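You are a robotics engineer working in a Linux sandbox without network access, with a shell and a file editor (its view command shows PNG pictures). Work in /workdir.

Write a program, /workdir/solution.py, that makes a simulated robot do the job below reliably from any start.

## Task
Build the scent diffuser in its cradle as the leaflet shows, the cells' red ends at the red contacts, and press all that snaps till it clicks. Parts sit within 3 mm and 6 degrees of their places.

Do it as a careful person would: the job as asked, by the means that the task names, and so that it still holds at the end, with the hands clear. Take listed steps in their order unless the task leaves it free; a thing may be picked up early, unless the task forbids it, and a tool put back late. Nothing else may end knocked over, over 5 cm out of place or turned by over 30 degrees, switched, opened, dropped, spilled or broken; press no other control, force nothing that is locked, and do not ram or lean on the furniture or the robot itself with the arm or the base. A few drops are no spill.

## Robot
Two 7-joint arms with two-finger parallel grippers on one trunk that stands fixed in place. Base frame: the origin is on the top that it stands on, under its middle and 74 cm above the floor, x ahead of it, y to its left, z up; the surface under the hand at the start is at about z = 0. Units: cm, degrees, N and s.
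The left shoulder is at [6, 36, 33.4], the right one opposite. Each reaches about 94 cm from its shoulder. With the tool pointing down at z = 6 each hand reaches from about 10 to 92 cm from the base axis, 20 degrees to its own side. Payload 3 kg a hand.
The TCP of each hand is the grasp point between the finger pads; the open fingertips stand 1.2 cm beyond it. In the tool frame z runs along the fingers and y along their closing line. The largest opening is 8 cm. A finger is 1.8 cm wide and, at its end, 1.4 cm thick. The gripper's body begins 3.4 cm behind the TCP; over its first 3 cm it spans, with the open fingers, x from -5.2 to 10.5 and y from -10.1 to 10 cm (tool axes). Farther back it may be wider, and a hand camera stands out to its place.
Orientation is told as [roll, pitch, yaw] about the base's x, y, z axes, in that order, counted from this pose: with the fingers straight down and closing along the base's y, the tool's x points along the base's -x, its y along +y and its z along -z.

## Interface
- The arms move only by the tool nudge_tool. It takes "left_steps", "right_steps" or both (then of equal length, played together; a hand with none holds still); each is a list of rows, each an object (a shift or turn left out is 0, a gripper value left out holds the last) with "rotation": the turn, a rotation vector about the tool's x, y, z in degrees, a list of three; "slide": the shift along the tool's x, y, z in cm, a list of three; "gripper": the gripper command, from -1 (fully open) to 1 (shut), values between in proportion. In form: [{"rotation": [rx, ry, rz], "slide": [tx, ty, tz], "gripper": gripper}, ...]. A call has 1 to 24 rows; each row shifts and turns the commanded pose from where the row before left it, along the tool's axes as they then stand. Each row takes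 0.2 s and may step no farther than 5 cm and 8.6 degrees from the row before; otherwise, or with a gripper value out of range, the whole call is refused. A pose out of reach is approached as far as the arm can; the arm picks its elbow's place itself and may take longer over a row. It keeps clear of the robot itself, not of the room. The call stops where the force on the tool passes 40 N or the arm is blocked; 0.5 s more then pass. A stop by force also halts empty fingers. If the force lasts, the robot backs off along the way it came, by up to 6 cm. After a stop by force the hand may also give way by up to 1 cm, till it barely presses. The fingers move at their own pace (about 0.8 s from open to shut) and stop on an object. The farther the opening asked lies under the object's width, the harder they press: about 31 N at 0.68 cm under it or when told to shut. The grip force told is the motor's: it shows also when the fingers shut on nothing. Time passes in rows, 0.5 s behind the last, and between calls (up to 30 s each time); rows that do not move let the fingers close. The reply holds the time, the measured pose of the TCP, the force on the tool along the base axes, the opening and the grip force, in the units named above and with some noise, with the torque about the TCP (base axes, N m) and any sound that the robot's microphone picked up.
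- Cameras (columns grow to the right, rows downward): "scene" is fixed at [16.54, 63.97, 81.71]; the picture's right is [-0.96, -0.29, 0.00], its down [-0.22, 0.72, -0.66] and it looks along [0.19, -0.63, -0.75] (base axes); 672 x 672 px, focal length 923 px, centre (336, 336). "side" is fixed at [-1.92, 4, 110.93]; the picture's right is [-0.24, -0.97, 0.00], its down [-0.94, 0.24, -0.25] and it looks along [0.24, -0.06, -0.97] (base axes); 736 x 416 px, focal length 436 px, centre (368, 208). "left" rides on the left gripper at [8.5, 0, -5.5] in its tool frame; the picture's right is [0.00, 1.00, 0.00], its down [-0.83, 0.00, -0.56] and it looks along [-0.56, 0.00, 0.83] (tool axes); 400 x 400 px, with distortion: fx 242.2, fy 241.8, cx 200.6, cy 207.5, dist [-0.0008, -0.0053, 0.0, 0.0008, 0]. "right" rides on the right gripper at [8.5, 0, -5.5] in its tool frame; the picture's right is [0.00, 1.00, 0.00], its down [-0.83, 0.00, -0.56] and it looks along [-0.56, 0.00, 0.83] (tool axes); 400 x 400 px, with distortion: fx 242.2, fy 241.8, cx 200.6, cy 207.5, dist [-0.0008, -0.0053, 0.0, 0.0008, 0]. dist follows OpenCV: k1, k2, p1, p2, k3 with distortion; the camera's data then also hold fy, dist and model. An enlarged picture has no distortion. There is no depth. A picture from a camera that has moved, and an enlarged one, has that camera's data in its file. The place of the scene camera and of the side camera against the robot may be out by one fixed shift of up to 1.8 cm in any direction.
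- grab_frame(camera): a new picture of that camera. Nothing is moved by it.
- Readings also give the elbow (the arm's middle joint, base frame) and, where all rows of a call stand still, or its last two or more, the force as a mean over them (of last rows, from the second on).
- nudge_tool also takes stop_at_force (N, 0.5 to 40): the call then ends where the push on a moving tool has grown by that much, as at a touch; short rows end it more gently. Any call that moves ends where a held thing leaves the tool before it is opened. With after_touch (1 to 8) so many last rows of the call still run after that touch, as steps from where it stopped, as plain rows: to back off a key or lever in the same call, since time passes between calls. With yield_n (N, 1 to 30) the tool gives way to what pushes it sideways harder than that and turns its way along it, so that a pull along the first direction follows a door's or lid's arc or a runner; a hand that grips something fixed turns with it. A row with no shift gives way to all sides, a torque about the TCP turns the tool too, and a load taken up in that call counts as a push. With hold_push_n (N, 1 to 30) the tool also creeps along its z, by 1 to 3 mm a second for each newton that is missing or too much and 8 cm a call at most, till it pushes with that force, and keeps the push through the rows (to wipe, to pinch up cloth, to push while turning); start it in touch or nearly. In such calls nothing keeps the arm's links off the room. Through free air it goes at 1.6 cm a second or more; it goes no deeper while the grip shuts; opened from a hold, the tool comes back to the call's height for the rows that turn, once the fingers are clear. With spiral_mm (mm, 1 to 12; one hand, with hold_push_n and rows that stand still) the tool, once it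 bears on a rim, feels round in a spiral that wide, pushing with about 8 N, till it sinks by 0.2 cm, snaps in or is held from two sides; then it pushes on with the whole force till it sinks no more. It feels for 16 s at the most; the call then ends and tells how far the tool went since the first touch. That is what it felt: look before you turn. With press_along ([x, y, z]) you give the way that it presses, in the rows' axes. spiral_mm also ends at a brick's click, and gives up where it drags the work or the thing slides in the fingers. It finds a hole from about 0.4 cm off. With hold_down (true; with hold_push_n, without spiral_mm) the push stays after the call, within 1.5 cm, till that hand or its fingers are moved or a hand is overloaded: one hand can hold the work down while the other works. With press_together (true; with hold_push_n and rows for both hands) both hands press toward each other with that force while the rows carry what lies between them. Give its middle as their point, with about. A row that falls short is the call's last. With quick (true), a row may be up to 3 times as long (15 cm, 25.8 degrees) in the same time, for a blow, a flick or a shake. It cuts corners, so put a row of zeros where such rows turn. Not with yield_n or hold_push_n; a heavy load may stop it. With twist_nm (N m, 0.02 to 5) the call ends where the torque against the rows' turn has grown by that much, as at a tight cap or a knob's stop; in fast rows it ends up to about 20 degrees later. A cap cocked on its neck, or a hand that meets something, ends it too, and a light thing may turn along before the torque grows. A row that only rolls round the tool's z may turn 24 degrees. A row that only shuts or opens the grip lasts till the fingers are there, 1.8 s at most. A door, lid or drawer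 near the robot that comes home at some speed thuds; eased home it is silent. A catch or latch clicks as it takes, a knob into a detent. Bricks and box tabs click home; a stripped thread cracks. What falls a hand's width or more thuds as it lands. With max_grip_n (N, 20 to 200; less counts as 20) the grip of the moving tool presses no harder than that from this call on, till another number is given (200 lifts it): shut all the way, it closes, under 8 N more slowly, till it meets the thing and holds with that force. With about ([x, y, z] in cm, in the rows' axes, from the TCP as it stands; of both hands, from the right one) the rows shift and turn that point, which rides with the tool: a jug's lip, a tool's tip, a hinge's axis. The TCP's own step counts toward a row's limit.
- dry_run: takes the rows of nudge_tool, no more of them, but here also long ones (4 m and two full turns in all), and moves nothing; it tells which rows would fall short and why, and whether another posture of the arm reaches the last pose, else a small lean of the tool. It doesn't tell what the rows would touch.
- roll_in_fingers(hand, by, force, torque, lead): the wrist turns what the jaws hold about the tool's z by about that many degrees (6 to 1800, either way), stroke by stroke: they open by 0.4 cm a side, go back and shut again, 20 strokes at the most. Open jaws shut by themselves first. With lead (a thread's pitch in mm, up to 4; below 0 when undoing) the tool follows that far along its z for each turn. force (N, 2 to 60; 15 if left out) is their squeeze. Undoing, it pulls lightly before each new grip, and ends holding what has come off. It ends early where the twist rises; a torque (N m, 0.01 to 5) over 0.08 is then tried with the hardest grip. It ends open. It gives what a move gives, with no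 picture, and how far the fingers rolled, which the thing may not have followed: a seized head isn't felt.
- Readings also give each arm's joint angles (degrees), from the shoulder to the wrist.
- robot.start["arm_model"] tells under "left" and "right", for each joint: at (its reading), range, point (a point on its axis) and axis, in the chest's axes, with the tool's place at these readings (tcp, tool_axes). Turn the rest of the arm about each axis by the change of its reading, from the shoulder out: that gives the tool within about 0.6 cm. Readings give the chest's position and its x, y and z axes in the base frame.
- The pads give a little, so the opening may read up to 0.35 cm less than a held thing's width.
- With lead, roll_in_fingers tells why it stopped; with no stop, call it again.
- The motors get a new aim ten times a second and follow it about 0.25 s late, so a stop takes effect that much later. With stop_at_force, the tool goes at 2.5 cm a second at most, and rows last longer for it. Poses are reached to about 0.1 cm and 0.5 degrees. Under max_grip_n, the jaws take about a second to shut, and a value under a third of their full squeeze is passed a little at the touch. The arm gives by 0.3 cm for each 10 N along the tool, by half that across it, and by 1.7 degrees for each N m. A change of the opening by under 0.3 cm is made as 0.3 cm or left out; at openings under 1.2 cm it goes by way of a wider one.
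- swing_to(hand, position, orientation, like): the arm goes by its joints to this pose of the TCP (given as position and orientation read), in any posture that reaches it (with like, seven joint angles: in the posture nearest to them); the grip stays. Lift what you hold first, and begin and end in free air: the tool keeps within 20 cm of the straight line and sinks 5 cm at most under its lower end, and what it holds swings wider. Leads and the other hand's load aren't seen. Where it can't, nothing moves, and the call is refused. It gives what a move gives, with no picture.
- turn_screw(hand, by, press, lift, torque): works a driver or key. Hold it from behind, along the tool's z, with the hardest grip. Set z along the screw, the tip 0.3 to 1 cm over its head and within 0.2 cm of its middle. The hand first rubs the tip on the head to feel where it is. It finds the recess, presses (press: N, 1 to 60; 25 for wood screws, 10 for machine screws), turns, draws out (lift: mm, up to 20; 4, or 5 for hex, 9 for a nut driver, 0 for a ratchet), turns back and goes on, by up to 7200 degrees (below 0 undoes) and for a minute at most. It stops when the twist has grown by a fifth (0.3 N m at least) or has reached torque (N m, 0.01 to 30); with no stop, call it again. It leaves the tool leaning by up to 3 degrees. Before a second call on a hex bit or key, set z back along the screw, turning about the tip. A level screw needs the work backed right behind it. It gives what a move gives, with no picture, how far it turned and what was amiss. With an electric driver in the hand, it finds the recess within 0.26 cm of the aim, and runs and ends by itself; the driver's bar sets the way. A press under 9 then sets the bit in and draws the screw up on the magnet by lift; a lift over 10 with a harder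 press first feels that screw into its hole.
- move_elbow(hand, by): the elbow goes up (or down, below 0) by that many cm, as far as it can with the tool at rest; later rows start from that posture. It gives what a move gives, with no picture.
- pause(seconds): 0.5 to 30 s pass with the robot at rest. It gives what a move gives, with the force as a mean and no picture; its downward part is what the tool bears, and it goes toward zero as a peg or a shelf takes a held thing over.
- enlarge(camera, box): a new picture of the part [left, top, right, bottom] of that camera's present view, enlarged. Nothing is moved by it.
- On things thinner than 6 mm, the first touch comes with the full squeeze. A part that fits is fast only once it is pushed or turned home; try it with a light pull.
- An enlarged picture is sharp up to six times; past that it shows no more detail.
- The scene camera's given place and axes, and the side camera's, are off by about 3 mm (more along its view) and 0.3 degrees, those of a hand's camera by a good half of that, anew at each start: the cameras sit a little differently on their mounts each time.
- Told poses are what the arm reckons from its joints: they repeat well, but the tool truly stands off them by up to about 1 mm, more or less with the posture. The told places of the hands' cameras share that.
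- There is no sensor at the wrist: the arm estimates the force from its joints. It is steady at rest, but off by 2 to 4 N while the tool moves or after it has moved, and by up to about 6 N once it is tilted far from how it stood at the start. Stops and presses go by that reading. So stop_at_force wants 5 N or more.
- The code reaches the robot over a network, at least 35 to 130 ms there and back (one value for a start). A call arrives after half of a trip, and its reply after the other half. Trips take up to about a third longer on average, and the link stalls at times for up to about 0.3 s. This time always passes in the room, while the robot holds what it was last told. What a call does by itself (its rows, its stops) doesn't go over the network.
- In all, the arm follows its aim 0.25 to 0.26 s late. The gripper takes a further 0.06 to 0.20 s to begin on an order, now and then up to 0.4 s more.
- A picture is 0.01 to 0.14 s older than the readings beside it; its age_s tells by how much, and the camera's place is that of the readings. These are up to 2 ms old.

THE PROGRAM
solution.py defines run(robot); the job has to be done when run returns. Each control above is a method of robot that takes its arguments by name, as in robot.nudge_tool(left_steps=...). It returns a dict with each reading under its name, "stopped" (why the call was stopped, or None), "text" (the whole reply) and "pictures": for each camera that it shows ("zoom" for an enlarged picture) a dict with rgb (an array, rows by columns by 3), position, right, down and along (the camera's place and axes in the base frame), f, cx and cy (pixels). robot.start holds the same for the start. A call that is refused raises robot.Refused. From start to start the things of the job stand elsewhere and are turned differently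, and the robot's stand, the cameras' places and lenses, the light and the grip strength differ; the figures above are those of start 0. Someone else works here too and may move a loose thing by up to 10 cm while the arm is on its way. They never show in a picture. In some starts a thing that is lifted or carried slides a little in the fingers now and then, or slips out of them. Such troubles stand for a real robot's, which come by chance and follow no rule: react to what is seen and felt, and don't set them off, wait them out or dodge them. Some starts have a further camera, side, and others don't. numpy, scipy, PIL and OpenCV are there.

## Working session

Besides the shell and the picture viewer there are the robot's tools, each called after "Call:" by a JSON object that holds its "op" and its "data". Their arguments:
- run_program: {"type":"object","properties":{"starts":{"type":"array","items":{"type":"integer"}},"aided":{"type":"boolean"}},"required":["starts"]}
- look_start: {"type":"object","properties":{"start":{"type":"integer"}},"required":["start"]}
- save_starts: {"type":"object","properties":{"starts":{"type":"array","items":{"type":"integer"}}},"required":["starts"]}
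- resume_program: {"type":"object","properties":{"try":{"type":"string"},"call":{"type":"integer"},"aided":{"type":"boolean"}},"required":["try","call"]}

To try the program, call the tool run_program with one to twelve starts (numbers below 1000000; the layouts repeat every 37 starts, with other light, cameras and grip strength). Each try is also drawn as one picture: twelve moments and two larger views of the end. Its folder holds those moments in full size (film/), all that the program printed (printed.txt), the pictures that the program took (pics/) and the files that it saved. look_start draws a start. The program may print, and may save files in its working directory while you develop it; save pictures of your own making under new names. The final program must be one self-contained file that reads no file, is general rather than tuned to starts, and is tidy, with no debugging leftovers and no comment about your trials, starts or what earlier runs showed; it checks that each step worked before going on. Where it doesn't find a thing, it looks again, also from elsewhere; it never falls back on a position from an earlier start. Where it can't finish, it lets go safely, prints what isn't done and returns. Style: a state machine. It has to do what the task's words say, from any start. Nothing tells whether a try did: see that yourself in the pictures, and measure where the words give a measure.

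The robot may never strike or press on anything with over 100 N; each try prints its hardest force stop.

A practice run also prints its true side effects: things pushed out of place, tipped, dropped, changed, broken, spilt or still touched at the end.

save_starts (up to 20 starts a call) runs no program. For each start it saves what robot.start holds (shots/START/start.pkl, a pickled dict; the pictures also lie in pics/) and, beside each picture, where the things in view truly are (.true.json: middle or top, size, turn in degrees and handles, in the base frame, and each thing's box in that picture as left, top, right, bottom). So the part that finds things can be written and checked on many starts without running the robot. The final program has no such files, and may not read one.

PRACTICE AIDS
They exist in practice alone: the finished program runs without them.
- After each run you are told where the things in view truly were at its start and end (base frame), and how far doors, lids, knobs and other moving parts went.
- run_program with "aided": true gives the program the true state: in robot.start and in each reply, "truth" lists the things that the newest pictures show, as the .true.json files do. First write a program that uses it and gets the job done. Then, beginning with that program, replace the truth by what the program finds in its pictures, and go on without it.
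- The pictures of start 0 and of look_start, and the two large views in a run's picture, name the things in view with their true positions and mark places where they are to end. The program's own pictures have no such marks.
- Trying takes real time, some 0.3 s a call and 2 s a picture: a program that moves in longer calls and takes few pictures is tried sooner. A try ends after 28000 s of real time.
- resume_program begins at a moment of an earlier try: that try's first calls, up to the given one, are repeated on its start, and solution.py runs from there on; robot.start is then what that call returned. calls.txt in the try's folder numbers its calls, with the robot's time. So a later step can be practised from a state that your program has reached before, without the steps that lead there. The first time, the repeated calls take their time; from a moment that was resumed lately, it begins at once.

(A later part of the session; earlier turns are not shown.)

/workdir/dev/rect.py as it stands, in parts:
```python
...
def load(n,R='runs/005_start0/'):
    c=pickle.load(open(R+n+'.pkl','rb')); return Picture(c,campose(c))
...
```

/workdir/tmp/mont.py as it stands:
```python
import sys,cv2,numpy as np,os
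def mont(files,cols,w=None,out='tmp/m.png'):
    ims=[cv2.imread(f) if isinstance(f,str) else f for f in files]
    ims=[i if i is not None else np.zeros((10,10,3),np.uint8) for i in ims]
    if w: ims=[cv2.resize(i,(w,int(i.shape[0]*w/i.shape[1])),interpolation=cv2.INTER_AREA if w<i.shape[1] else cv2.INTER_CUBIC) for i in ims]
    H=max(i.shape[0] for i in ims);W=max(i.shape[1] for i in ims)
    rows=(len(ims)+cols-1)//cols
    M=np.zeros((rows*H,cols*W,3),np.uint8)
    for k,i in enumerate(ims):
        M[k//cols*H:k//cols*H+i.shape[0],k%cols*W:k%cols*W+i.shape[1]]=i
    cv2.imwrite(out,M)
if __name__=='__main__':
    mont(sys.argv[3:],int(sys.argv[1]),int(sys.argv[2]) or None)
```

```bash
cd /workdir && cat src/b_shapes.py src/c_fitting.py
```

```text
# ----------------------------------------------------------------------------
# The kit. Each part's origin is under its middle; x runs toward the fan
# ----------------------------------------------------------------------------

SIDES = (-1, 1)
TURRET_X = 5.5
LYING = turn((0, 90, 0))


def both(half):
    return -half, half


def fivefold(shape, corners, z):
    for k in range(5):
        turned = carry(flat(yaw=72 * k), [(*corner, z) for corner in corners])
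        for a, b in zip(turned, turned[1:]):
            shape.line(a, b, 0.04)


def cradle_shape():
    shape = Shape().box(both(9.55), both(3.645), (0, 0.58), posts=False)
    for a in SIDES:
        shape.box((a * 9.55, a * 11.65), both(1.18), (0, 0.35), posts=False).block((a * 10.2, a * 11.1), both(0.45), (0, 0.6))
        for x, y in [((8.82, 9.52), both(3.585)), ((5.58, 8.76), (2.936, 3.636)), ((5.58, 8.76), (-3.636, -2.936))]:
            shape.box((a * x[0], a * x[1]), y, (0.6, 1.06))
            shape.box((a * (x[0] + 0.15), a * (x[1] - 0.15)), (y[0] + 0.15, y[1] - 0.15), (1.06, 1.29), foot=False, posts=False)
    return shape


def chassis_shape():
    shape = Shape().box(both(8.8), both(2.9), (0, 0.8)).box(both(8.493), both(2.597), (0.8, 0.92), posts=False)
    shape.box(both(8.37), both(2.475), (0.92, 1.1), foot=False, posts=False)
    for a in SIDES:
        for b in SIDES:
            shape.post(0.373, (1.1, 1.4), (TURRET_X + a * 1.6, b * 1.6)).post(0.373, (1.1, 1.9), (a * 1.6, b * 1.7))
        shape.post(0.167, (1.4, 3.0), (TURRET_X + a * 1.6, a * 1.6), 0.1).post(0.167, (1.9, 2.6), (a * 1.6, 1.7), 0.1)
        for x in (-8.283, -2.917):
            shape.box((x - 0.105, x + 0.105), (a * 0.5, a * 1.7), (1.1, 2.615))
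        for x in (-7.0, -4.2):
            clip = (x - 0.29, x + 0.29)
            shape.box(clip, (a * 0.335, a * 1.865), (1.1, 1.49), posts=False)
            shape.box(clip, (a * 0.06, a * 0.335), (1.1, 2.23), foot=False).box(clip, (a * 1.865, a * 2.135), (1.1, 2.23))
    return shape


def fan_shape():
    shape = Shape(0.12).box(both(2.0), both(2.0), (0, 1.0), margin=0.35, posts=False).arc(1.7, 1.0).arc(0.72, 0.95)
    for corner in itertools.product(both(1.6), repeat=2):
        shape.arc(0.2, 1.0, corner)
    return shape


def board_shape():
    shape = Shape(0.12).box(both(2.2), both(2.3), (0, 0.15), margin=0.3, posts=False)
    shape.box(both(0.68), (0.12, 1.48), (0.15, 1.16), foot=False).post(0.3, (1.16, 2.77), (0, 0.8), 0.1, foot=False)
    for a in SIDES:
        shape.arc(0.2, 0.15, (a * 1.6, 1.7)).box((a * 0.664, a * 1.536), (-1.736, -0.864), (0.15, 0.92))
        shape.post(0.22, (0.92, 2.8), (a * 1.1, -1.3), 0.1)
    return shape


def cell_shape():
    body = Shape(0.1).lathe([(0, -2.5), (0.71, -2.5), (0.71, 1.25), (0.71, 2.32), (0, 2.32)])
    return Group((body, frame((0, 0, 0.71), LYING)))


def cover_shape():
    shape = Shape().box(both(8.8), both(2.9), (0, 2.9)).rectangle((-7.98, -3.2), both(2.085), 2.9)
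    shape.lathe([(2.317, 2.9), (2.317, 3.25), (2.2, 3.39), (2.037, 3.29), (2.037, 2.9)], (TURRET_X, 0))
    shape.arc(1.48, 2.9, (TURRET_X, 0)).arc(0.4, 2.9, (0, 0.8))
    for a in SIDES:
        shape.arc(0.32, 2.9, (a * 1.1, -1.3)).arc(0.25, 2.9, (a * 1.1, -2.455))
    return shape


def hatch_shape():
    shape = Shape(0.12).box(both(2.632), both(2.334), (0.5, 0.65), posts=False).box(both(1.35), both(0.596), (0.65, 1.515))
    return shape.rectangle(both(1.265), both(0.51), 1.6).block(both(2.35), both(2.05), (0, 0.5))


def knob_shape():
    return Shape(0.08).lathe([(0, 0), (0.922, 0), (0.922, 0.92), (0.91, 1.5), (0, 1.5)])


def button_shape(radius, height):
    return Shape(0.08).post(radius, (0, height), chamfer=0.125)


def cup_shape():
    profile = [(0, 0), (2.75, 0), (2.75, 1.89), (2.45, 1.89), (2.45, 3.15), (2.355, 3.29), (2.25, 3.29),
               (2.146, 3.13), (2.146, 1.7), (0, 1.7)]
    shape = Shape(0.15).lathe(profile, rims=range(1, 8))
    for k in range(5):
        shape.arc(0.645, 1.89, polar(1.13, 72 * k)).arc(0.34, 1.89, polar(1.13, 72 * k))
    return shape


def bundle_shape():
    shape = Shape(0.1).arc(2.07, 3.78).arc(2.07, 4.09)
    shape.cones += [(0, 0, 1.8, 0.6, 1.8, 5.87), (0, 0, 1.95, 5.87, 1.95, 6.8), (0, 0, 1.95, 6.8, 0, 6.8)]
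    for b in SIDES:
        fivefold(shape, [(0.309, b * 0.167), (1.597, b * 1.104)], 6.8)
        fivefold(shape, [(0.41, b * 0.135), (1.52, b * 0.943)], 6.8)
        fivefold(shape, [(1.859, 0), (1.824, b * 0.45), (1.71, b * 0.85)], 6.8)
        fivefold(shape, [(1.9, 0), (1.86, b * 0.45), (1.75, b * 0.85)], 0.86)
        for z in (5.87, 6.8):
            fivefold(shape, [(1.966, 0), (1.922, b * 0.5), (1.806, b * 0.95)], z)
    return shape


class Clear(Shape):
    def hides(self, points, eye, swell=0.0):
        return np.zeros(len(points), bool)


def sleeve_shape():
    return Clear(0.15).lathe([(2.762, 0), (2.762, 6.8)]).arc(2.56, 0).arc(2.56, 6.8)


def vent_cap_shape():
    profile = [(0, 0), (2.4, 0), (2.4, 0.7), (2.766, 0.7), (2.766, 1.69), (2.466, 2.0), (0, 2.0)]
    shape = Shape(0.12).lathe(profile, rims=(3, 4, 5))
    for b in SIDES:
        fivefold(shape, [(0.68, b * 0.13), (1.35, b * 0.62)], 2.0)
    for k in range(5):
        shape.arc(1.67, 2.0, start=72 * k - 19, end=72 * k + 19)
    return shape

# ----------------------------------------------------------------------------
# Pictures, and fitting a shape's edges to them
# ----------------------------------------------------------------------------

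class Picture:
    """One pinhole picture; the camera's pose has the axes right, down and along."""

    def __init__(self, data, pose):
        self.rgb, self.pose, self.eye = data["rgb"], pose, pose[:3, 3]
        self.f, self.centre = data["f"], np.array([data["cx"], data["cy"]]) - 0.5
        self.size = np.array(self.rgb.shape[1::-1])
        self.soft = cv2.GaussianBlur(self.rgb.astype(np.float32), (0, 0), 0.8)

    def project(self, points):
        local = (np.asarray(points, float) - self.eye) @ self.pose[:3, :3]
        depth = np.maximum(local[..., 2], 1e-3)
        return self.centre + self.f * local[..., :2] / depth[..., None], depth

    def shows(self, pixels, margin=0.0):
        return ((pixels >= margin) & (pixels <= self.size - 1 - margin)).all(-1)

    def sample(self, pixels, image=None):
        pixels = np.asarray(pixels, np.float32)
        return cv2.remap(self.soft if image is None else image, pixels[..., 0], pixels[..., 1],
                         cv2.INTER_LINEAR, borderMode=cv2.BORDER_REPLICATE)

    def on_plane(self, pixels, z):
        local = (np.asarray(pixels, float) - self.centre) / self.f
        rays = np.concatenate([local, np.ones_like(local[..., :1])], -1) @ self.pose[:3, :3].T
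        return self.eye + rays * ((z - self.eye[2]) / np.minimum(rays[..., 2], -1e-6))[..., None]


@dataclass
class Fit:
    pose: np.ndarray
    cov: np.ndarray
    support: float = 0.0
    count: int = 0


@dataclass
class Crossings:
    """For each visible edge point: the picture's edges across it, in cm, and how a step of the pose moves it."""
    offsets: np.ndarray
    strengths: np.ndarray
    levers: np.ndarray
    pixel: np.ndarray
    index: np.ndarray

    def agreement(self, steps, blur):
        width = np.maximum(blur, 1.1 * self.pixel).astype(np.float32)[:, None, None]
        moved = (self.levers @ steps.T).astype(np.float32)[:, None, :]
        miss = (self.offsets[:, :, None] - moved) / width
        return self.strengths[:, :, None] * np.exp(-0.5 * np.minimum(miss * miss, 50))


def visible_edges(shape, pose, eye, blockers):
    local_eye = carry(inverse(pose), eye)
    points, tangents = shape.edges(local_eye)
    index = np.flatnonzero(~shape.hides(points, local_eye))
    index = index[~hidden_by(blockers, carry(pose, points[index]), eye, 0.02)]
    return carry(pose, points[index]), tangents[index] @ pose[:3, :3].T, index


def edges_across(picture, pixels, normals, reach, keep=6):
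    """The strongest edges within reach pixels along each normal: their offsets, and strengths from 0 to 1."""
    along = np.arange(-reach - 2, reach + 3)
    lines = pixels[:, None] + normals[:, None] * along[:, None]
    sideways = normals[:, None, ::-1] * (1, -1)
    profile = sum(picture.sample(lines + k * sideways) for k in (-4, -2, 0, 2, 4)) / 5
    profile = np.sqrt(profile + 8) * 16
    slope = np.linalg.norm(profile[:, 2:] - profile[:, :-2], axis=2) / 2
    slope *= picture.shows(lines[:, 1:-1], 1)
    before, here, after = slope[:, :-2], slope[:, 1:-1], slope[:, 2:]
    floor = 1.2 + 2.0 * np.percentile(here, 35)
    strength = np.where((here > before) & (here >= after), here ** 3 / (here ** 3 + floor ** 3), 0)
    strength *= 0.75 + 0.25 * here / (here + 6 * floor)
    offset = along[2:-2] + 0.5 * (before - after) / np.minimum(before - 2 * here + after, -1e-6)
    best = np.argsort(-strength, axis=1)[:, :keep]
    return np.take_along_axis(offset, best, 1), np.take_along_axis(strength, best, 1)


def crossings(shape, pose, pictures, blockers, reach):
    found, seen = [], {}
    for picture in pictures:
        key = tuple(np.round(picture.eye, 1))
        if key not in seen:
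            seen[key] = visible_edges(shape, pose, picture.eye, blockers)
        points, tangents, index = seen[key]
        pixels, depth = picture.project(points)
        run = (picture.project(points + 0.01 * tangents)[0] - pixels) * (depth / picture.f / 0.01)[:, None]
        use = picture.shows(pixels, 4) & (np.linalg.norm(run, axis=1) > 0.25) & (depth > 2)
        if not use.any():
            continue
        points, pixels, pixel = points[use], pixels[use], depth[use] / picture.f
        normals = unit(run[use])[:, ::-1] * (1, -1)
        offsets, strengths = edges_across(picture, pixels, normals, int(np.clip(reach / np.median(pixel), 4, 70)))
        inward = -((pixels - picture.centre) * normals).sum(1) / picture.f
        push = np.c_[normals, inward] @ picture.pose[:3, :3].T
        levers = np.c_[push, np.radians(np.cross(points - pose[:3, 3], push))]
        found.append((offsets * pixel[:, None], strengths, levers, pixel, index[use]))
    if sum(len(item[0]) for item in found) < 8:
        return None
    offsets, strengths, levers, pixel, index = (np.concatenate(column) for column in zip(*found))
    return Crossings(offsets.astype(np.float32), strengths.astype(np.float32), levers, pixel, index)


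def settle(cross, step, pull, prior, blurs):
    """Robust least squares on the step; pull is the way back to the expected pose, prior its information."""
    rows = np.arange(len(cross.pixel))
    information = prior
    for blur in blurs:
        agreement = cross.agreement(step[None], blur)[:, :, 0]
        best = agreement.argmax(1)
        weight = agreement[rows, best] / (np.maximum(blur, 1.1 * cross.pixel) ** 2) * min(1.0, 120 / len(rows))
        weighted = cross.levers.T * weight
        information = prior + weighted @ cross.levers
        step = np.linalg.solve(information, weighted @ cross.offsets[rows, best] + prior @ pull)
    return step, information


def search(cross, cov, sway):
    """The step within the covariance that lays most edges on the picture's edges."""
    thin = slice(None, None, max(1, len(cross.pixel) // 220))
    some = Crossings(*(column[thin] for column in vars(cross).values()))
    root = np.linalg.cholesky(cov)
    dice = np.random.default_rng(0)
    tries = dice.normal(size=(900, 6)) * 1.2
    tries[0] = 0
    scale = 1.0
    while True:
        scale *= 0.45
        blur = 0.6 * scale * sway
        score = some.agreement(tries @ root.T, blur).max(1).mean(0) - 0.003 * (tries ** 2).sum(1)
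        best = tries[np.argsort(-score)[:12]]
        if blur < 1.5 * np.median(some.pixel):
            return best[0] @ root.T
        tries = np.vstack([best, np.repeat(best, 35, axis=0) + dice.normal(size=(420, 6)) * scale])


def fit_shape(shape, pose, cov, pictures, blockers=()):
    """The pose, near the expected one, at which the shape's edges lie on those of the pictures."""
    probe = crossings(shape, pose, pictures, blockers, 0.0)
    if probe is None:
        return Fit(pose, cov)
    sway = float(np.sqrt(np.einsum("ij,jk,ik->i", probe.levers, cov, probe.levers).mean()))
    found = shifted(pose, search(crossings(shape, pose, pictures, blockers, 3.2 * sway), cov, sway))
    prior = np.linalg.inv(cov)
    for width in (2.5, 1.5):
        cross = crossings(shape, found, pictures, blockers, 0.08)
        if cross is None:
            return Fit(pose, cov)
        blurs = np.median(cross.pixel) * np.linspace(width, 1.1, 6)
        step, information = settle(cross, np.zeros(6), step_between(found, pose), prior, blurs)
        found = shifted(found, step)
    support = cross.agreement(step[None], 1.5 * np.median(cross.pixel)).max(1).mean()
    return Fit(found, np.linalg.inv(information), float(support), len(cross.pixel))
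```

```bash
cd /workdir && cat src/d_hand.py dev/core.py dev/sv.py dev/tr.py solution.py
```

```text
# ----------------------------------------------------------------------------
# One arm with its gripper and camera
# ----------------------------------------------------------------------------

CAMERA_MOUNT = frame((8.5, 0, -5.5), turn((0, -34.216, 0)) @ turn((0, 0, 90)))
FINGERTIP = 1.2
FINGER_EDGES = [((0.872, 0.913, -0.499), (0.826, 0.924, 0.999)), ((0.85, 0.785, -0.501), (-0.85, 0.786, -0.492)),
                ((0.738, 0.101, 1.107), (0.748, 0.8, 1.122)), ((-0.858, 0.05, -0.481), (-0.865, 0.699, -0.495))]


def finger_edges(opening):
    shape = Shape(0.05)
    for side, ends in itertools.product(SIDES, FINGER_EDGES):
        shape.line(*[(x, side * (opening / 2 + y), z) for x, y, z in ends], margin=0.08)
    return shape


def hand_shape(opening):
    """The gripper as boxes in the tool frame: the fingers first."""
    shape, gap = Shape(), opening / 2
    for side in SIDES:
        shape.block(both(0.9), (side * gap, side * (gap + 1.45)), (-0.6, FINGERTIP))
        shape.block(both(1.0), (side * (gap + 0.8), side * (gap + 2.1)), (-1.8, -0.6))
        shape.block(both(1.1), (side * (gap + 1.2), side * (gap + 2.65)), (-3.4, -1.8))
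    shape.block(both(2.2), both(10.3), (-4.2, -3.4)).block(both(3.2), both(10.3), (-10.5, -4.2))
    shape.block((-5.2, -3.0), both(2.2), (-9.6, -5.4)).block(both(6.0), both(6.0), (-28.0, -10.5))
    return shape


def tool_axes(yaw, tilt=0.0):
    """Fingers down, then leaned about their closing line; a tilt above 0 lifts the camera."""
    return turn((0, 0, yaw)) @ turn((0, tilt, 0)) @ POINTING_DOWN


def tool_yaw(pose):
    return heading(pose[:3, 1]) - 90


def rows_along(start, poses, pace, twist=8.0):
    rows = []
    for end in poses:
        step = step_between(start, end)
        count = int(np.ceil(max(np.linalg.norm(step[:3]) / pace, np.linalg.norm(step[3:]) / twist, 1e-3)))
        for k in range(count):
            axes = shifted(start, step * k / count)[:3, :3]
            rows.append({"slide": (step[:3] @ axes / count).tolist(), "rotation": (step[3:] @ axes / count).tolist()})
        start = end
    return rows


class Hand:
    def __init__(self, robot, side):
        self.robot, self.side, self.mount = robot, side, CAMERA_MOUNT
        arm = robot.start["arm_model"][side]
        self.shoulder = np.array(robot.start["chest position"]) + arm["point"][0]
        self.outward = np.sign(self.shoulder[1])
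        self.roll_middle = -45.0 * self.outward
        self.sounds = []
        self.read(robot.start)
        self.lens = robot.start["pictures"][side]
        self.camera_shift = self.lens["position"] - (self.pose @ CAMERA_MOUNT)[:3, 3]

    def read(self, reply):
        axes = Rotation.from_euler("xyz", reply[f"{self.side}_orientation"], degrees=True).as_matrix()
        self.pose = frame(reply[f"{self.side}_position"], axes @ POINTING_DOWN)
        self.opening = reply[f"{self.side}_gripper_width"]
        self.force = np.array(reply[f"{self.side}_wrist_force"])
        self.reply = reply
        return reply

    def send(self, rows, **options):
        """Plays the rows; tells whether they all ran."""
        for first in range(0, len(rows), 24):
            if self.read(self.robot.nudge_tool(**{f"{self.side}_steps": rows[first:first + 24]}, **options))["stopped"]:
                return False
        return True

    def follow(self, poses, pace=4.0, **options):
        return self.send(rows_along(self.pose, poses, pace), **options)

    def reach(self, pose, pace=2.0, within=0.025):
        """Goes to the pose and takes out what the joints' friction leaves."""
        for _ in range(4):
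            if not self.follow([pose], pace):
                return False
            miss = step_between(self.pose, pose)
            if np.linalg.norm(miss[:3]) < within and np.linalg.norm(miss[3:]) < 10 * within:
                break
        return np.linalg.norm(miss[:3]) < 0.3

    def open_to(self, opening, **options):
        return self.send([{"gripper": float(np.clip(1 - opening / 4, -1, 1))}], **options)

    def rest(self, seconds=0.5):
        self.read(self.robot.pause(seconds=seconds))

    def can_follow(self, poses):
        rows = rows_along(self.pose, poses, 400, 170)
        return f"{self.side} hand would fall short" not in self.robot.dry_run(**{f"{self.side}_steps": rows})

    def round_shoulder(self, pose):
        """Distance and bearing from the shoulder, the wrist's roll and the tool's lean."""
        away = pose[:2, 3] - self.shoulder[:2]
        roll = self.roll_middle + wrapped(tool_yaw(pose) - heading(away) - self.roll_middle)
        lean = turn_of(turn((0, 0, -tool_yaw(pose))) @ pose[:3, :3] @ POINTING_DOWN)
        return np.r_[np.linalg.norm(away), heading(away), roll, lean]

    def pose_at(self, place, z):
        distance, bearing, roll = place[:3]
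        axes = turn((0, 0, bearing + roll)) @ turn(place[3:]) @ POINTING_DOWN
        return frame((*(self.shoulder[:2] + polar(distance, bearing)), z), axes)

    def arc_to(self, start, end, height):
        a, b = self.round_shoulder(start), self.round_shoulder(end)
        count = int(np.ceil(max(abs(b[1] - a[1]) / 20, abs(b[2] - a[2]) / 45, 1)))
        return [self.pose_at(a + (b - a) * share, height) for share in np.linspace(0, 1, count + 1)] + [end]

    def picture(self, data):
        axes = Rotation.from_matrix(np.c_[data["right"], data["down"], data["along"]]).as_matrix()
        return Picture(data, frame(data["position"] - self.camera_shift, axes) @ inverse(CAMERA_MOUNT) @ self.mount)

    def photograph(self, points, margin=0.3, tiles=2):
        """Enlarged pictures, at most tiles by tiles, of as many of the points as the camera sees."""
        view = Picture(self.lens, self.pose @ self.mount)
        pixels, depth = view.project(points)
        seen = view.shows(pixels) & (depth > 2)
        if not seen.any():
            return []
        pixels, border = pixels[seen], margin * view.f / np.median(depth[seen])
        low, high = np.maximum(pixels.min(0) - border, 0), np.minimum(pixels.max(0) + border, view.size)
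        side = int(np.ceil(max((high - low).max() / tiles, view.size[0] / 6)))
        counts = np.ceil((high - low) / side - 1e-6).astype(int)
        pictures = []
        for cell in itertools.product(*map(range, counts)):
            corner = (low + high) / 2 + (cell - counts / 2) * side
            corner = np.clip(np.round(corner), 0, view.size - side).astype(int)
            if (np.abs(pixels - corner - side / 2) < side / 2 + border / 2).all(1).any():
                reply = self.robot.enlarge(camera=self.side, box=[*corner.tolist(), *(corner + side).tolist()])
                pictures.append(self.picture(reply["pictures"]["zoom"]))
        return pictures

    def body(self):
        return hand_shape(self.opening), self.pose

    def calibrate(self):
        """Finds how the camera sits on its mount from where it sees the fingers."""
        edges, along = finger_edges(self.opening), self.pose[:3, :3] @ self.mount[:3, 2]
        points = carry(self.pose, edges.points)
        pictures = [picture for side in SIDES for picture in self.photograph(points[side * edges.points[:, 1] > 0], 0.5, 1)]
        cov = spread(0.1, 0.1, 0.12, 0.12)
        cov[:3, :3] += np.outer(along, along) * 0.04
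        fit = fit_shape(edges, self.pose, cov, pictures)
        if fit.support > 0.45:
            self.mount = inverse(fit.pose) @ self.pose @ self.mount
        return fit.support > 0.45

import glob
for _f in sorted(glob.glob('/workdir/src/*.py')): exec(compile(open(_f).read(),_f,'exec'))
np.set_printoptions(precision=3,suppress=True,linewidth=200)
def campose(c):
    A=np.c_[c['right'],c['down'],c['along']]; u,_,v=np.linalg.svd(A); return frame(c['position'],u@v)
def overlay(pic,bodies,blockers=(),size=None,gain=1.4,pad=25,flip=True):
    im=np.clip(pic.rgb[:,:,::-1]*gain,0,255).astype(np.uint8); U=[]
    for sh,po in bodies:
        P,T,_=visible_edges(sh,po,pic.eye,blockers); u=pic.project(P)[0]; U.append(u[pic.shows(u)])
    U=np.vstack(U)
    if len(U)==0: return np.zeros((size or 100,size or 100,3),np.uint8)
    lo=U.min(0)-pad;hi=U.max(0)+pad; k=(size or 600)/(hi-lo).max(); W,H=((hi-lo)*k).astype(int)
    im=cv2.warpAffine(im,np.array([[k,0,-k*lo[0]],[0,k,-k*lo[1]]]),(W,H),flags=cv2.INTER_CUBIC)
    for u in (U-lo)*k: cv2.circle(im,(int(u[0]*16),int(u[1]*16)),14,(0,255,255),-1,cv2.LINE_AA,4)
    return im[::-1,::-1].copy() if flip else im
import sys,pickle,glob; sys.path[:0]=['/workdir/dev','/workdir/tmp']
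from core import *
from mont import mont
def survey(s):
    f=sorted(glob.glob(f'/workdir/runs/*_start{s}/survey.pkl'))[-1]; V=pickle.load(open(f,'rb')); out=[]
    for v in V:
        ps=[]
        for z in v:
            p=Picture({**z,'rgb':cv2.imdecode(z['rgb'],1)},z['pose']); p.tool=z['tool']; p.side=z['side']; ps.append(p)
        out.append(ps)
    return out
def whole(v): return np.vstack([np.hstack([v[0].rgb,v[1].rgb]),np.hstack([v[2].rgb,v[3].rgb])])[::-1,::-1,::-1]
if __name__=='__main__':
    mont([whole(v) for s in sys.argv[1:] for v in survey(int(s))],5,380)
from sv import *
NAME={'diffuser chassis':'chassis','small fan':'fan','fan retainer':'retainer','circuit board':'board','battery cell':'cell','diffuser cover':'cover','battery hatch':'hatch','red key cap':'red cap','green key cap':'green cap','speed knob':'knob','filter pad':'filter','turret cup':'cup','scented tube bundle':'bundle','clear sleeve':'sleeve','vent cap':'vent cap'}
ALL=pickle.load(open('/workdir/tmp/allt.pkl','rb'))
def truth(s): return [(NAME[t['name']],t) for t in ALL[s%37] if t['name'] in NAME]
STARTS=sorted({int(f.split('_start')[1].split('/')[0]) for f in glob.glob('/workdir/runs/*/survey.pkl')}-{0,1})
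import sys; sys.path.insert(0,'/workdir/dev')
from exp import *
def run(robot):
    hands=[Hand(robot,k) for k in('left','right')]; out=[]
    for h in hands:
        if not h.calibrate(): print('no cal')
        h.follow([shifted(h.pose,(0,0,38-h.pose[2,3]))]); a=h.round_shoulder(h.pose); a[0]=38; h.follow([h.pose_at(a,44)])
    def go(h,b,tilt,z):
        p=h.pose_at(np.array([38,b*h.outward,0,0,tilt,0.]),z)
        ok=h.follow(h.arc_to(h.pose,p,z),pace=4.8); e=np.abs(step_between(h.pose,p)).max()
        if not ok or e>1: print(h.side,b,h.reply['stopped'],e)
    go(hands[1],65,0,44)
    for h,bs in zip(hands,((-50,-15,20,55),(55,20,-15,-50))):
        for b in bs:
            go(h,b,16,48); v=[]
            for box in ([0,0,200,200],[200,0,400,200],[0,200,200,400],[200,200,400,400]):
                z=robot.enlarge(camera=h.side,box=box)['pictures']['zoom']; q=h.picture(z)
                v.append(dict(rgb=cv2.imencode('.png',z['rgb'])[1],f=z['f'],cx=z['cx'],cy=z['cy'],pose=q.pose,tool=h.pose,side=h.side))
            out.append(v)
        if h is hands[0]: go(h,65,0,44)
    pickle.dump(out,open('survey.pkl','wb'))
```

```bash
cd /workdir && cat dev/exp.py; cat tmp/mont.py
```

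```text
import sys,pickle,time,os; sys.path[:0]=['/workdir/dev','/workdir/tmp']
from core import *
from mont import mont
from types import SimpleNamespace as NS
class Rec:
    def __init__(s,robot,n=0): s._r=robot; s.n=n; s.start=robot.start; s.truth={}; s.note(robot.start)
    def note(s,r):
        if r.get('truth'): s.last_truth=r['truth']
    def __getattr__(s,k):
        f=getattr(s._r,k)
        def g(**a):
            s.n+=1; r=f(**a); s.note(r)
            extra={k:v for k,v in r.items() if not(k.startswith(('left_','right_','chest','left ','right ')) or k in('text','pictures','truth','time_s','stopped','stops so far','taken','elbow') or 'times; it has' in k or k.startswith('stopped in'))}
            if k!='dry_run' and (r['stopped'] or extra): print('   #',s.n,k,(r['stopped'] or '')[:110],extra)
            return r
        return g
SH=dict(cradle=cradle_shape(),chassis=chassis_shape(),fan=fan_shape(),retainer=button_shape(.6,.9),board=board_shape(),cell=cell_shape(),cover=cover_shape(),hatch=hatch_shape(),
 red=button_shape(.7,1.1),green=button_shape(.7,1.1),knob=knob_shape(),filter=Shape(.12).post(2.0,(0,.9)),cup=cup_shape(),bundle=bundle_shape(),sleeve=sleeve_shape(),vent=vent_cap_shape())
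NAME={'diffuser chassis':'chassis','small fan':'fan','fan retainer':'retainer','circuit board':'board','battery cell':'cell','diffuser cover':'cover','battery hatch':'hatch','red key cap':'red','green key cap':'green','speed knob':'knob','filter pad':'filter','turret cup':'cup','scented tube bundle':'bundle','clear sleeve':'sleeve','vent cap':'vent'}
ANY=tuple(range(0,360,15))
K=dict( # period, tcp, headings of tool yaw in part frame, width
 chassis=(360,(-.5,0,1.35),(0,180),5.8), fan=(90,(0,0,1.4),(0,90,180,270),4), retainer=(0,(0,0,1.4),ANY,1.2), board=(360,(0,.45,1.55),(90,270),1.36),
 cell=(360,(0,0,1.65),(0,180),1.42), cover=(360,(0,0,2.4),(0,180),5.8), hatch=(180,(0,0,2.03),(0,180),1.19), red=(0,(0,0,1.4),ANY,1.4), green=(0,(0,0,1.4),ANY,1.4), knob=(0,(0,0,1.5),ANY,1.85),
 filter=(0,(0,0,1.65),ANY,4), cup=(72,(0,0,1.7),ANY,5.5), bundle=(72,(0,0,6.4),tuple(range(90,450,36)),3.85), sleeve=(0,(0,0,6),ANY,5.52), vent=(72,(0,0,2.0),ANY,5.53))
STEPS=[('chassis',(0,0,0),.7,'cradle'),('fan',(5.5,0,1.4),1.6,'chassis'),('retainer',(7.1,1.6,2.4),.6,'chassis'),('retainer',(3.9,-1.6,2.4),.6,'chassis'),('board',(0,0,1.9),.7,'chassis'),
 ('cell',(-5.6,1.1,1.45),1.4,'chassis'),('cell',(-5.6,-1.1,1.45),1.4,'chassis'),('cover',(0,0,.8),3.9,'chassis'),('hatch',(-5.6,0,3.2),.5,'cover'),('red',(1.1,-1.3,4.0),.7,'cover'),('green',(-1.1,-1.3,4.0),.7,'cover'),
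 ('knob',(0,.8,3.8),.9,'cover'),('filter',(5.5,0,3.7),.4,'cover'),('cup',(5.5,0,3.7),.9,'cover'),('bundle',(5.5,0,4.85),2.3,'cup'),('sleeve',(5.5,0,5.6),6.1,'cup'),('vent',(5.5,0,11.7),.7,'bundle')]
def clearance(shape,pose,pts):
    if len(pts)==0: return 9
    p=carry(inverse(pose),pts); B=np.array(shape.boxes+[[[3,-2.2,-9.5],[10.6,2.2,-4.5]]])
    d=np.maximum(B[None,:,0]-p[:,None],p[:,None]-B[None,:,1])
    return float(np.where((d<0).all(2),d.max(2),np.linalg.norm(np.maximum(d,0),axis=2)).min())
LEAF=np.array([(58.1+(y+3.7)*.018+z*.466,y,z) for y in np.arange(-24.7,17.5,1.) for z in np.arange(0,27,1.)])
LEAF=np.vstack([LEAF,Shape().box((45.6,53),(6.8,11.15),(0,1.4)).skin])
def fmt(p): return np.r_[p[:3,3],turn_of(p[:3,:3])].round(2)
class X:
    def __init__(s,robot):
        s.r=robot; s.hands={k:Hand(robot,k) for k in('left','right')}
        for h in s.hands.values(): h.calibrate(); print(h.side,step_between(CAMERA_MOUNT,h.mount))
        s.loose=[]
        for t in robot.start['truth']:
            if t['name'] in NAME:
                n=NAME[t['name']]; p=flat(*t['centre'][:2],0,t['yaw'])
                if n=='sleeve': p=flat(*t['centre'][:2],2.76,t['yaw']+90)@frame((-3.4,0,0),LYING)
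                s.loose.append([n,p])
        s.loose.append(['vent',flat(54.6,-45.1,0,-104)])
        s.built={'cradle':flat(29.44,-6.04,0,-90.1)}; s.all=[('cradle',s.built['cradle'])]; s.active=None; s.i=0
        for h in s.hands.values(): h.follow([shifted(h.pose,(0,0,45-h.pose[2,3]))])
        for h in s.hands.values(): s.park(h)
    def __getstate__(s):
        d=dict(vars(s)); d['r']=None; d['hands']={k:{**vars(h),'robot':None} for k,h in s.hands.items()}; d['active']=s.active and s.active.side; return d
    def attach(s,robot):
        s.r=robot
        for k,v in list(s.hands.items()):
            h=Hand.__new__(Hand); vars(h).update(v); h.robot=robot; s.hands[k]=h; h.rest()
        s.active=s.active and s.hands[s.active]
    def park(s,h):
        h.follow(h.arc_to(h.pose,h.pose_at(np.array([42,70*h.outward,0,0,0,0.]),38),38),pace=4.8)
    def work(s): return s.built['chassis'] if 'chassis' in s.built else s.built['cradle']@flat(z=.6)
    def pts(s,skip=None,room=False): return np.vstack(([LEAF] if room else [])+[carry(p,SH[n].skin) for n,p in s.all]+[carry(t[1],SH[t[0]].skin) for t in s.loose if t is not skip])
    def travel(s,h,pose,below=0):
        if s.active not in(None,h): s.park(s.active)
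        s.active=h; z=max(s.pts()[:,2].max()+1+max(below,1.2),pose[2,3])
        if h.pose[2,3]>30:
            h.read(s.r.swing_to(hand=h.side,position=h.pose[:3,3].tolist(),orientation=h.reply[h.side+'_orientation'],like=[-65,-30,0,136,0,70,0])); print('   reset',h.reply[h.side+'_joint angles'])
            h.follow([h.pose_at(np.array([42,20*h.outward,0,0,0,0.]),25)])
        else: h.read(s.r.move_elbow(hand=h.side,by=30))
        a,b=h.round_shoulder(h.pose),h.round_shoulder(pose); r=min(a[0],b[0],48); a[0]=b[0]=r
        h.follow([shifted(h.pose,(0,0,z-h.pose[2,3]))]+h.arc_to(h.pose_at(a,z),h.pose_at(b,z),z)+[shifted(pose,(0,0,z-pose[2,3])),pose] if h.round_shoulder(h.pose)[0]>50 or h.round_shoulder(pose)[0]>50 else h.arc_to(h.pose,pose,z)); assert np.abs(step_between(h.pose,pose)).max()<1.5,(step_between(h.pose,pose),h.reply[h.side+'_joint angles'])
    def shot(s,tag,pics,bodies,blockers):
        ims=[overlay(p,bodies,blockers,size=400,pad=400,flip=False) if 0 else draw(p,bodies,blockers) for p in pics]
        if ims: mont(ims,min(4,len(ims)),None,f'{s.i:02d}_{tag}.jpg')
    def fit(s,h,tag,n,pose,cov,blockers,tiles=2):
        pics=h.photograph(carry(pose,SH[n].skin),.4+2*np.sqrt(cov[0,0]),tiles); blockers=[h.body()]+list(blockers)
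        F=fit_shape(SH[n],pose,cov,pics,blockers); print(f'  {tag} {n} sup {F.support:.2f} n{F.count} d',step_between(pose,F.pose).round(2))
        s.shot(tag+'_'+n,pics,[(SH[n],F.pose)],blockers); pickle.dump((n,pose,cov,F,[dict(rgb=p.rgb,f=p.f,cx=p.centre[0]+.5,cy=p.centre[1]+.5,pose=p.pose) for p in pics],blockers),open(f'{s.i:02d}_{tag}_{n}.pkl','wb')); return F
    def truth(s,n):
        W=s.work()
        for t in s.r.last_truth:
            if NAME.get(t['name'])==n and np.hypot(*(np.array(t['centre'][:2])-W[:2,3]))<12: print('   TRUE',n,carry(inverse(W),t['centre']).round(2),'yaw',round(wrapped(t['yaw']-heading(W[:3,0])),1),'tilt',t['tilt'],'z',np.array(t['foot_top_z'])-W[2,3].round(2))
    def plan(s,i,side=None,only=None):
        s.r.grab_frame(camera='scene')
        for t in s.loose:
            m=[q for q in s.r.last_truth if NAME.get(q['name'])==t[0]]
            if len(m)==1 and t[0] not in('sleeve','cell','retainer'): t[1]=flat(*m[0]['centre'][:2],0,m[0]['yaw'])
        n,at,drop,host=STEPS[i]; per,tcp,heads,w=K[n]; best=[]; B=np.vstack([carry(p,SH[m].skin) for m,p in s.all])
        for t in s.loose:
            if t[0]!=n: continue
            P=s.pts(t,True); P=P[np.linalg.norm(P[:,:2]-t[1][:2,3],axis=1)<16]
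            for a in only or heads:
                G=frame(tcp,tool_axes(a)); g=t[1]@G; c1=clearance(hand_shape(min(8,w+.7)),g,P)
                for b in range(0,360,per or 30):
                    seat=s.work()@flat(*at,b); c2=clearance(hand_shape(w+.5),seat@G,B)
                    for h in s.hands.values():
                        if side and h.side!=side: continue
                        u,v=h.round_shoulder(g),h.round_shoulder(seat@G)
                        cost=sum(3*max(0,30-x[0])+max(0,x[0]-76)+max(0,abs(x[2]-h.roll_middle)-140)+abs(x[2])/300 for x in(u,v))+2*max(0,1.5-c1)+5*max(0,.5-c2)+20*max(0,.3-c1)+(h is not s.active)*.5+abs(u[2]-v[2])/300
                        best.append((cost,len(best),h,t,G,b,c1,c2))
        best.sort(); c=best[0]; print('STEP',i,n,c[2].side,'cost %.2f'%c[0],'clear',np.round(c[6:],2),'grip yaw',round(tool_yaw(c[4])),'seat',c[5]); return c[2:6]
    def pick(s,h,t,G,grip=0,force=200,opening=None):
        n=t[0]; w=K[n][3]; top=carry(t[1],SH[n].skin)[:,2].max(); g=t[1]@G
        s.travel(h,shifted(g,(0,0,top+1.2+3-g[2,3]))); h.open_to(8)
        F=s.fit(h,'table',n,t[1],spread(.2,.1,.2,2 if K[n][0] else .01),[]); g=F.pose@G; g=frame(g[:3,3],tool_axes(tool_yaw(g)))
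        h.open_to(opening or min(8,w+.7)); h.reach(shifted(g,(0,0,top+1.7-g[2,3]))); assert h.follow([g],.3,stop_at_force=8); h.reach(g,1); h.open_to(grip,max_grip_n=force); h.rest(); assert h.opening>w-.8
        print('  width',h.opening,h.reply[h.side+'_grasp_force']); held=inverse(h.pose)@F.pose; s.loose=[x for x in s.loose if x is not t]
        h.follow([shifted(h.pose,(0,0,2))],1); s.held=held; s.inhand(h,n,'lift'); 
    def inhand(s,h,n,tag,k=1):
        F=s.fit(h,tag,n,h.pose@s.held,spread(.1*k,.04,.7*k,1.5*k if K[n][0] else .01),[]); s.held=inverse(h.pose)@F.pose
    def host(s,h,host,n,tag):
        F=s.fit(h,tag,host,s.built[host],spread(.1,.05,.15,.4),([(SH[n],h.pose@s.held)] if n else [])+[(SH[m],p) for m,p in s.all if m not in(host,'cradle')],3); s.built[host]=F.pose
        s.all=[(m,F.pose if m==host else p) for m,p in s.all]
    def seat(s,i,b):
        n,at,drop,host=STEPS[i]; ref=flat(0,0,-.6) if host=='cradle' else flat(*[x[1] for x in STEPS if x[0]==host][0])
        p=s.built[host]@inverse(ref)@flat(*at,b); return flat(*p[:3,3],heading(p[:3,0]))
    def align(s,h,i,b):
        n,at,drop,host=STEPS[i]; tool=lambda up:shifted(s.seat(i,b)@inverse(s.held),(0,0,up))
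        look=tool(drop+2.0)
        if n in('chassis','cover'): look=look@flat(0,7.5,-1)
        s.travel(h,look,s.held[2,3]); s.host(h,host,n,'far'); h.reach(tool(drop+.4)); s.inhand(h,n,'near',.5)
        if n not in('chassis','cover'): s.host(h,host,n,'near')
        h.reach(tool(drop+.25)); s.goal=tool(0); print('  miss',step_between(h.pose,tool(drop+.25)).round(3))
    def tell(s,h,tag): print('  ',tag,'off',step_between(s.goal,h.pose)[:3].round(2),'F',h.force,'w',h.opening)
    def insert(s,h,over=.15,force=8):
        h.follow([shifted(s.goal,(0,0,-over))],.15,stop_at_force=force); s.tell(h,'insert')
    def push(s,h,f,rows=6): h.send([{}]*rows,hold_push_n=f); s.tell(h,f'push {f}')
    def release(s,h,i,b,gap=.8):
        n=STEPS[i][0]; h.open_to(min(8,K[n][3]+gap)); s.tell(h,'open'); h.follow([shifted(h.pose,(0,0,4))],1); h.open_to(8)
        F=s.fit(h,'check',n,s.seat(i,b),spread(.08,.2,1.5,1.5 if K[n][0] else .01),[(SH[m],p) for m,p in s.all if m!='cradle']); s.truth(n)
        s.built[n]=flat(*F.pose[:3,3],heading(F.pose[:3,0])-b) if n in('chassis','cover','cup','bundle') else F.pose; s.all.append((n,s.built[n]))
    def press(s,h,point,yaw,f,opening=0):
        p=frame(carry(s.work(),point),tool_axes(yaw)); s.goal=shifted(p,(0,0,1.2)); h.open_to(opening); h.reach(shifted(p,(0,0,3.5))); h.reach(shifted(p,(0,0,1.6)))
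        for x in np.atleast_1d(f): s.push(h,float(x))
        h.follow([shifted(h.pose,(0,0,4))],1)
    def save(s): s.i+=1; pickle.dump((s,s.r.n),open(f'state_{s.i}.pkl','wb')); print('== saved',s.i,'call',s.r.n)
def draw(pic,bodies,blockers):
    im=np.clip(pic.rgb[:,:,::-1]*1.3,0,255).astype(np.uint8).copy()
    for sh,po in bodies:
        u=pic.project(visible_edges(sh,po,pic.eye,blockers)[0])[0]
        for q in u[pic.shows(u)]: cv2.circle(im,(int(q[0]*16),int(q[1]*16)),12,(0,255,255),-1,cv2.LINE_AA,4)
    return im
def resume(robot,path):
    x,n=pickle.load(open('/workdir/runs/'+path,'rb')); x.attach(Rec(robot,n)); return x
def put(x,h,n,pose,below=0):
    goal=pose@inverse(x.held); x.goal=goal; x.travel(h,shifted(goal,(0,0,2.5)),below or x.held[2,3]); x.inhand(h,n,'put'); x.goal=pose@inverse(x.held)
    h.reach(shifted(x.goal,(0,0,.4))); x.insert(h,.2,6); h.open_to(8); h.follow([shifted(h.pose,(0,0,5))],1); x.loose.append([n,pose])
X.put=put
import sys,cv2,numpy as np,os
def mont(files,cols,w=None,out='tmp/m.png'):
    ims=[cv2.imread(f) if isinstance(f,str) else f for f in files]
    ims=[i if i is not None else np.zeros((10,10,3),np.uint8) for i in ims]
    if w: ims=[cv2.resize(i,(w,int(i.shape[0]*w/i.shape[1])),interpolation=cv2.INTER_AREA if w<i.shape[1] else cv2.INTER_CUBIC) for i in ims]
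    H=max(i.shape[0] for i in ims);W=max(i.shape[1] for i in ims)
    rows=(len(ims)+cols-1)//cols
    M=np.zeros((rows*H,cols*W,3),np.uint8)
    for k,i in enumerate(ims):
        M[k//cols*H:k//cols*H+i.shape[0],k%cols*W:k%cols*W+i.shape[1]]=i
    cv2.imwrite(out,M)
if __name__=='__main__':
    mont(sys.argv[3:],int(sys.argv[1]),int(sys.argv[2]) or None)
```

```bash
cd /workdir && python dev/sv.py 40 57 && ls start0/pics shots | head -30; python - <<'E'
import pickle
A=pickle.load(open('/workdir/tmp/allt.pkl','rb'))
print(type(A),len(A))
for t in A[3]: print(t)
E
```

```text
shots:
0
1
10
11
12
13
14
15
16
17
18
19
2
20
21
22
23
24
25
26
27
28
29
3
30
31
32
33
34
<class 'dict'> 37
{'name': 'diffuser chassis', 'centre': [21.4, -19.1, 1.6], 'size': [17.6, 5.8, 3.1], 'yaw': -148.0, 'tilt': 0, 'foot_top_z': [0.0, 3.1]}
{'name': 'small fan', 'centre': [37.8, -30.2, 0.5], 'size': [4.0, 4.0, 1.0], 'yaw': -146.0, 'tilt': 0, 'foot_top_z': [0.0, 1.0]}
{'name': 'circuit board', 'centre': [46.2, -24.1, 1.4], 'size': [4.4, 4.6, 2.8], 'yaw': 41.0, 'tilt': 0, 'foot_top_z': [0.0, 2.8], 'box': [65, 8, 117, 69]}
{'name': 'filter pad', 'centre': [43.7, -47.3, 0.5], 'size': [4.0, 4.0, 0.9], 'yaw': 65.0, 'tilt': 0, 'foot_top_z': [0.0, 0.9]}
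{'name': 'scented tube bundle', 'centre': [43.8, -81.0, 3.4], 'size': [4.0, 4.1, 6.8], 'yaw': 80.0, 'tilt': 180, 'foot_top_z': [0.0, 6.8]}
{'name': 'fan retainer', 'centre': [38.2, -51.5, 0.5], 'size': [1.2, 1.2, 0.9], 'yaw': -98.0, 'tilt': 0, 'foot_top_z': [0.0, 0.9]}
{'name': 'fan retainer', 'centre': [33.0, -11.2, 0.5], 'size': [1.2, 1.2, 0.9], 'yaw': 11.0, 'tilt': 0, 'foot_top_z': [0.0, 0.9]}
{'name': 'battery cell', 'centre': [37.8, -39.2, 0.7], 'size': [5.0, 1.4, 1.4], 'yaw': 111.0, 'tilt': 0, 'foot_top_z': [0.0, 1.4]}
{'name': 'battery cell', 'centre': [48.2, -37.3, 0.7], 'size': [5.0, 1.4, 1.4], 'yaw': -42.0, 'tilt': 0, 'foot_top_z': [0.0, 1.4], 'box': [-8, 39, 2, 72]}
{'name': 'diffuser cover', 'centre': [16.1, -67.8, 1.7], 'size': [17.6, 5.8, 3.4], 'yaw': -114.0, 'tilt': 0, 'foot_top_z': [0.0, 3.4]}
{'name': 'battery hatch', 'centre': [16.6, -49.7, 0.8], 'size': [5.3, 4.7, 1.6], 'yaw': -156.0, 'tilt': 0, 'foot_top_z': [0.0, 1.6]}
{'name': 'speed knob', 'centre': [52.2, -47.4, 0.8], 'size': [1.9, 1.9, 1.5], 'yaw': -73.0, 'tilt': 0, 'foot_top_z': [0.0, 1.5]}
{'name': 'green key cap', 'centre': [28.7, -30.6, 0.6], 'size': [1.4, 1.4, 1.1], 'yaw': -139.0, 'tilt': 0, 'foot_top_z': [0.0, 1.1]}
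{'name': 'red key cap', 'centre': [51.9, -54.3, 0.6], 'size': [1.4, 1.4, 1.1], 'yaw': -9.0, 'tilt': 0, 'foot_top_z': [0.0, 1.1]}
{'name': 'turret cup', 'centre': [57.8, -79.1, 1.7], 'size': [5.5, 5.5, 3.3], 'yaw': -90.0, 'tilt': 0, 'foot_top_z': [0.0, 3.3]}
{'name': 'clear sleeve', 'centre': [21.8, -83.7, 2.8], 'size': [5.6, 5.6, 6.8], 'yaw': 55.0, 'tilt': 90, 'foot_top_z': [0.0, 5.6]}
```

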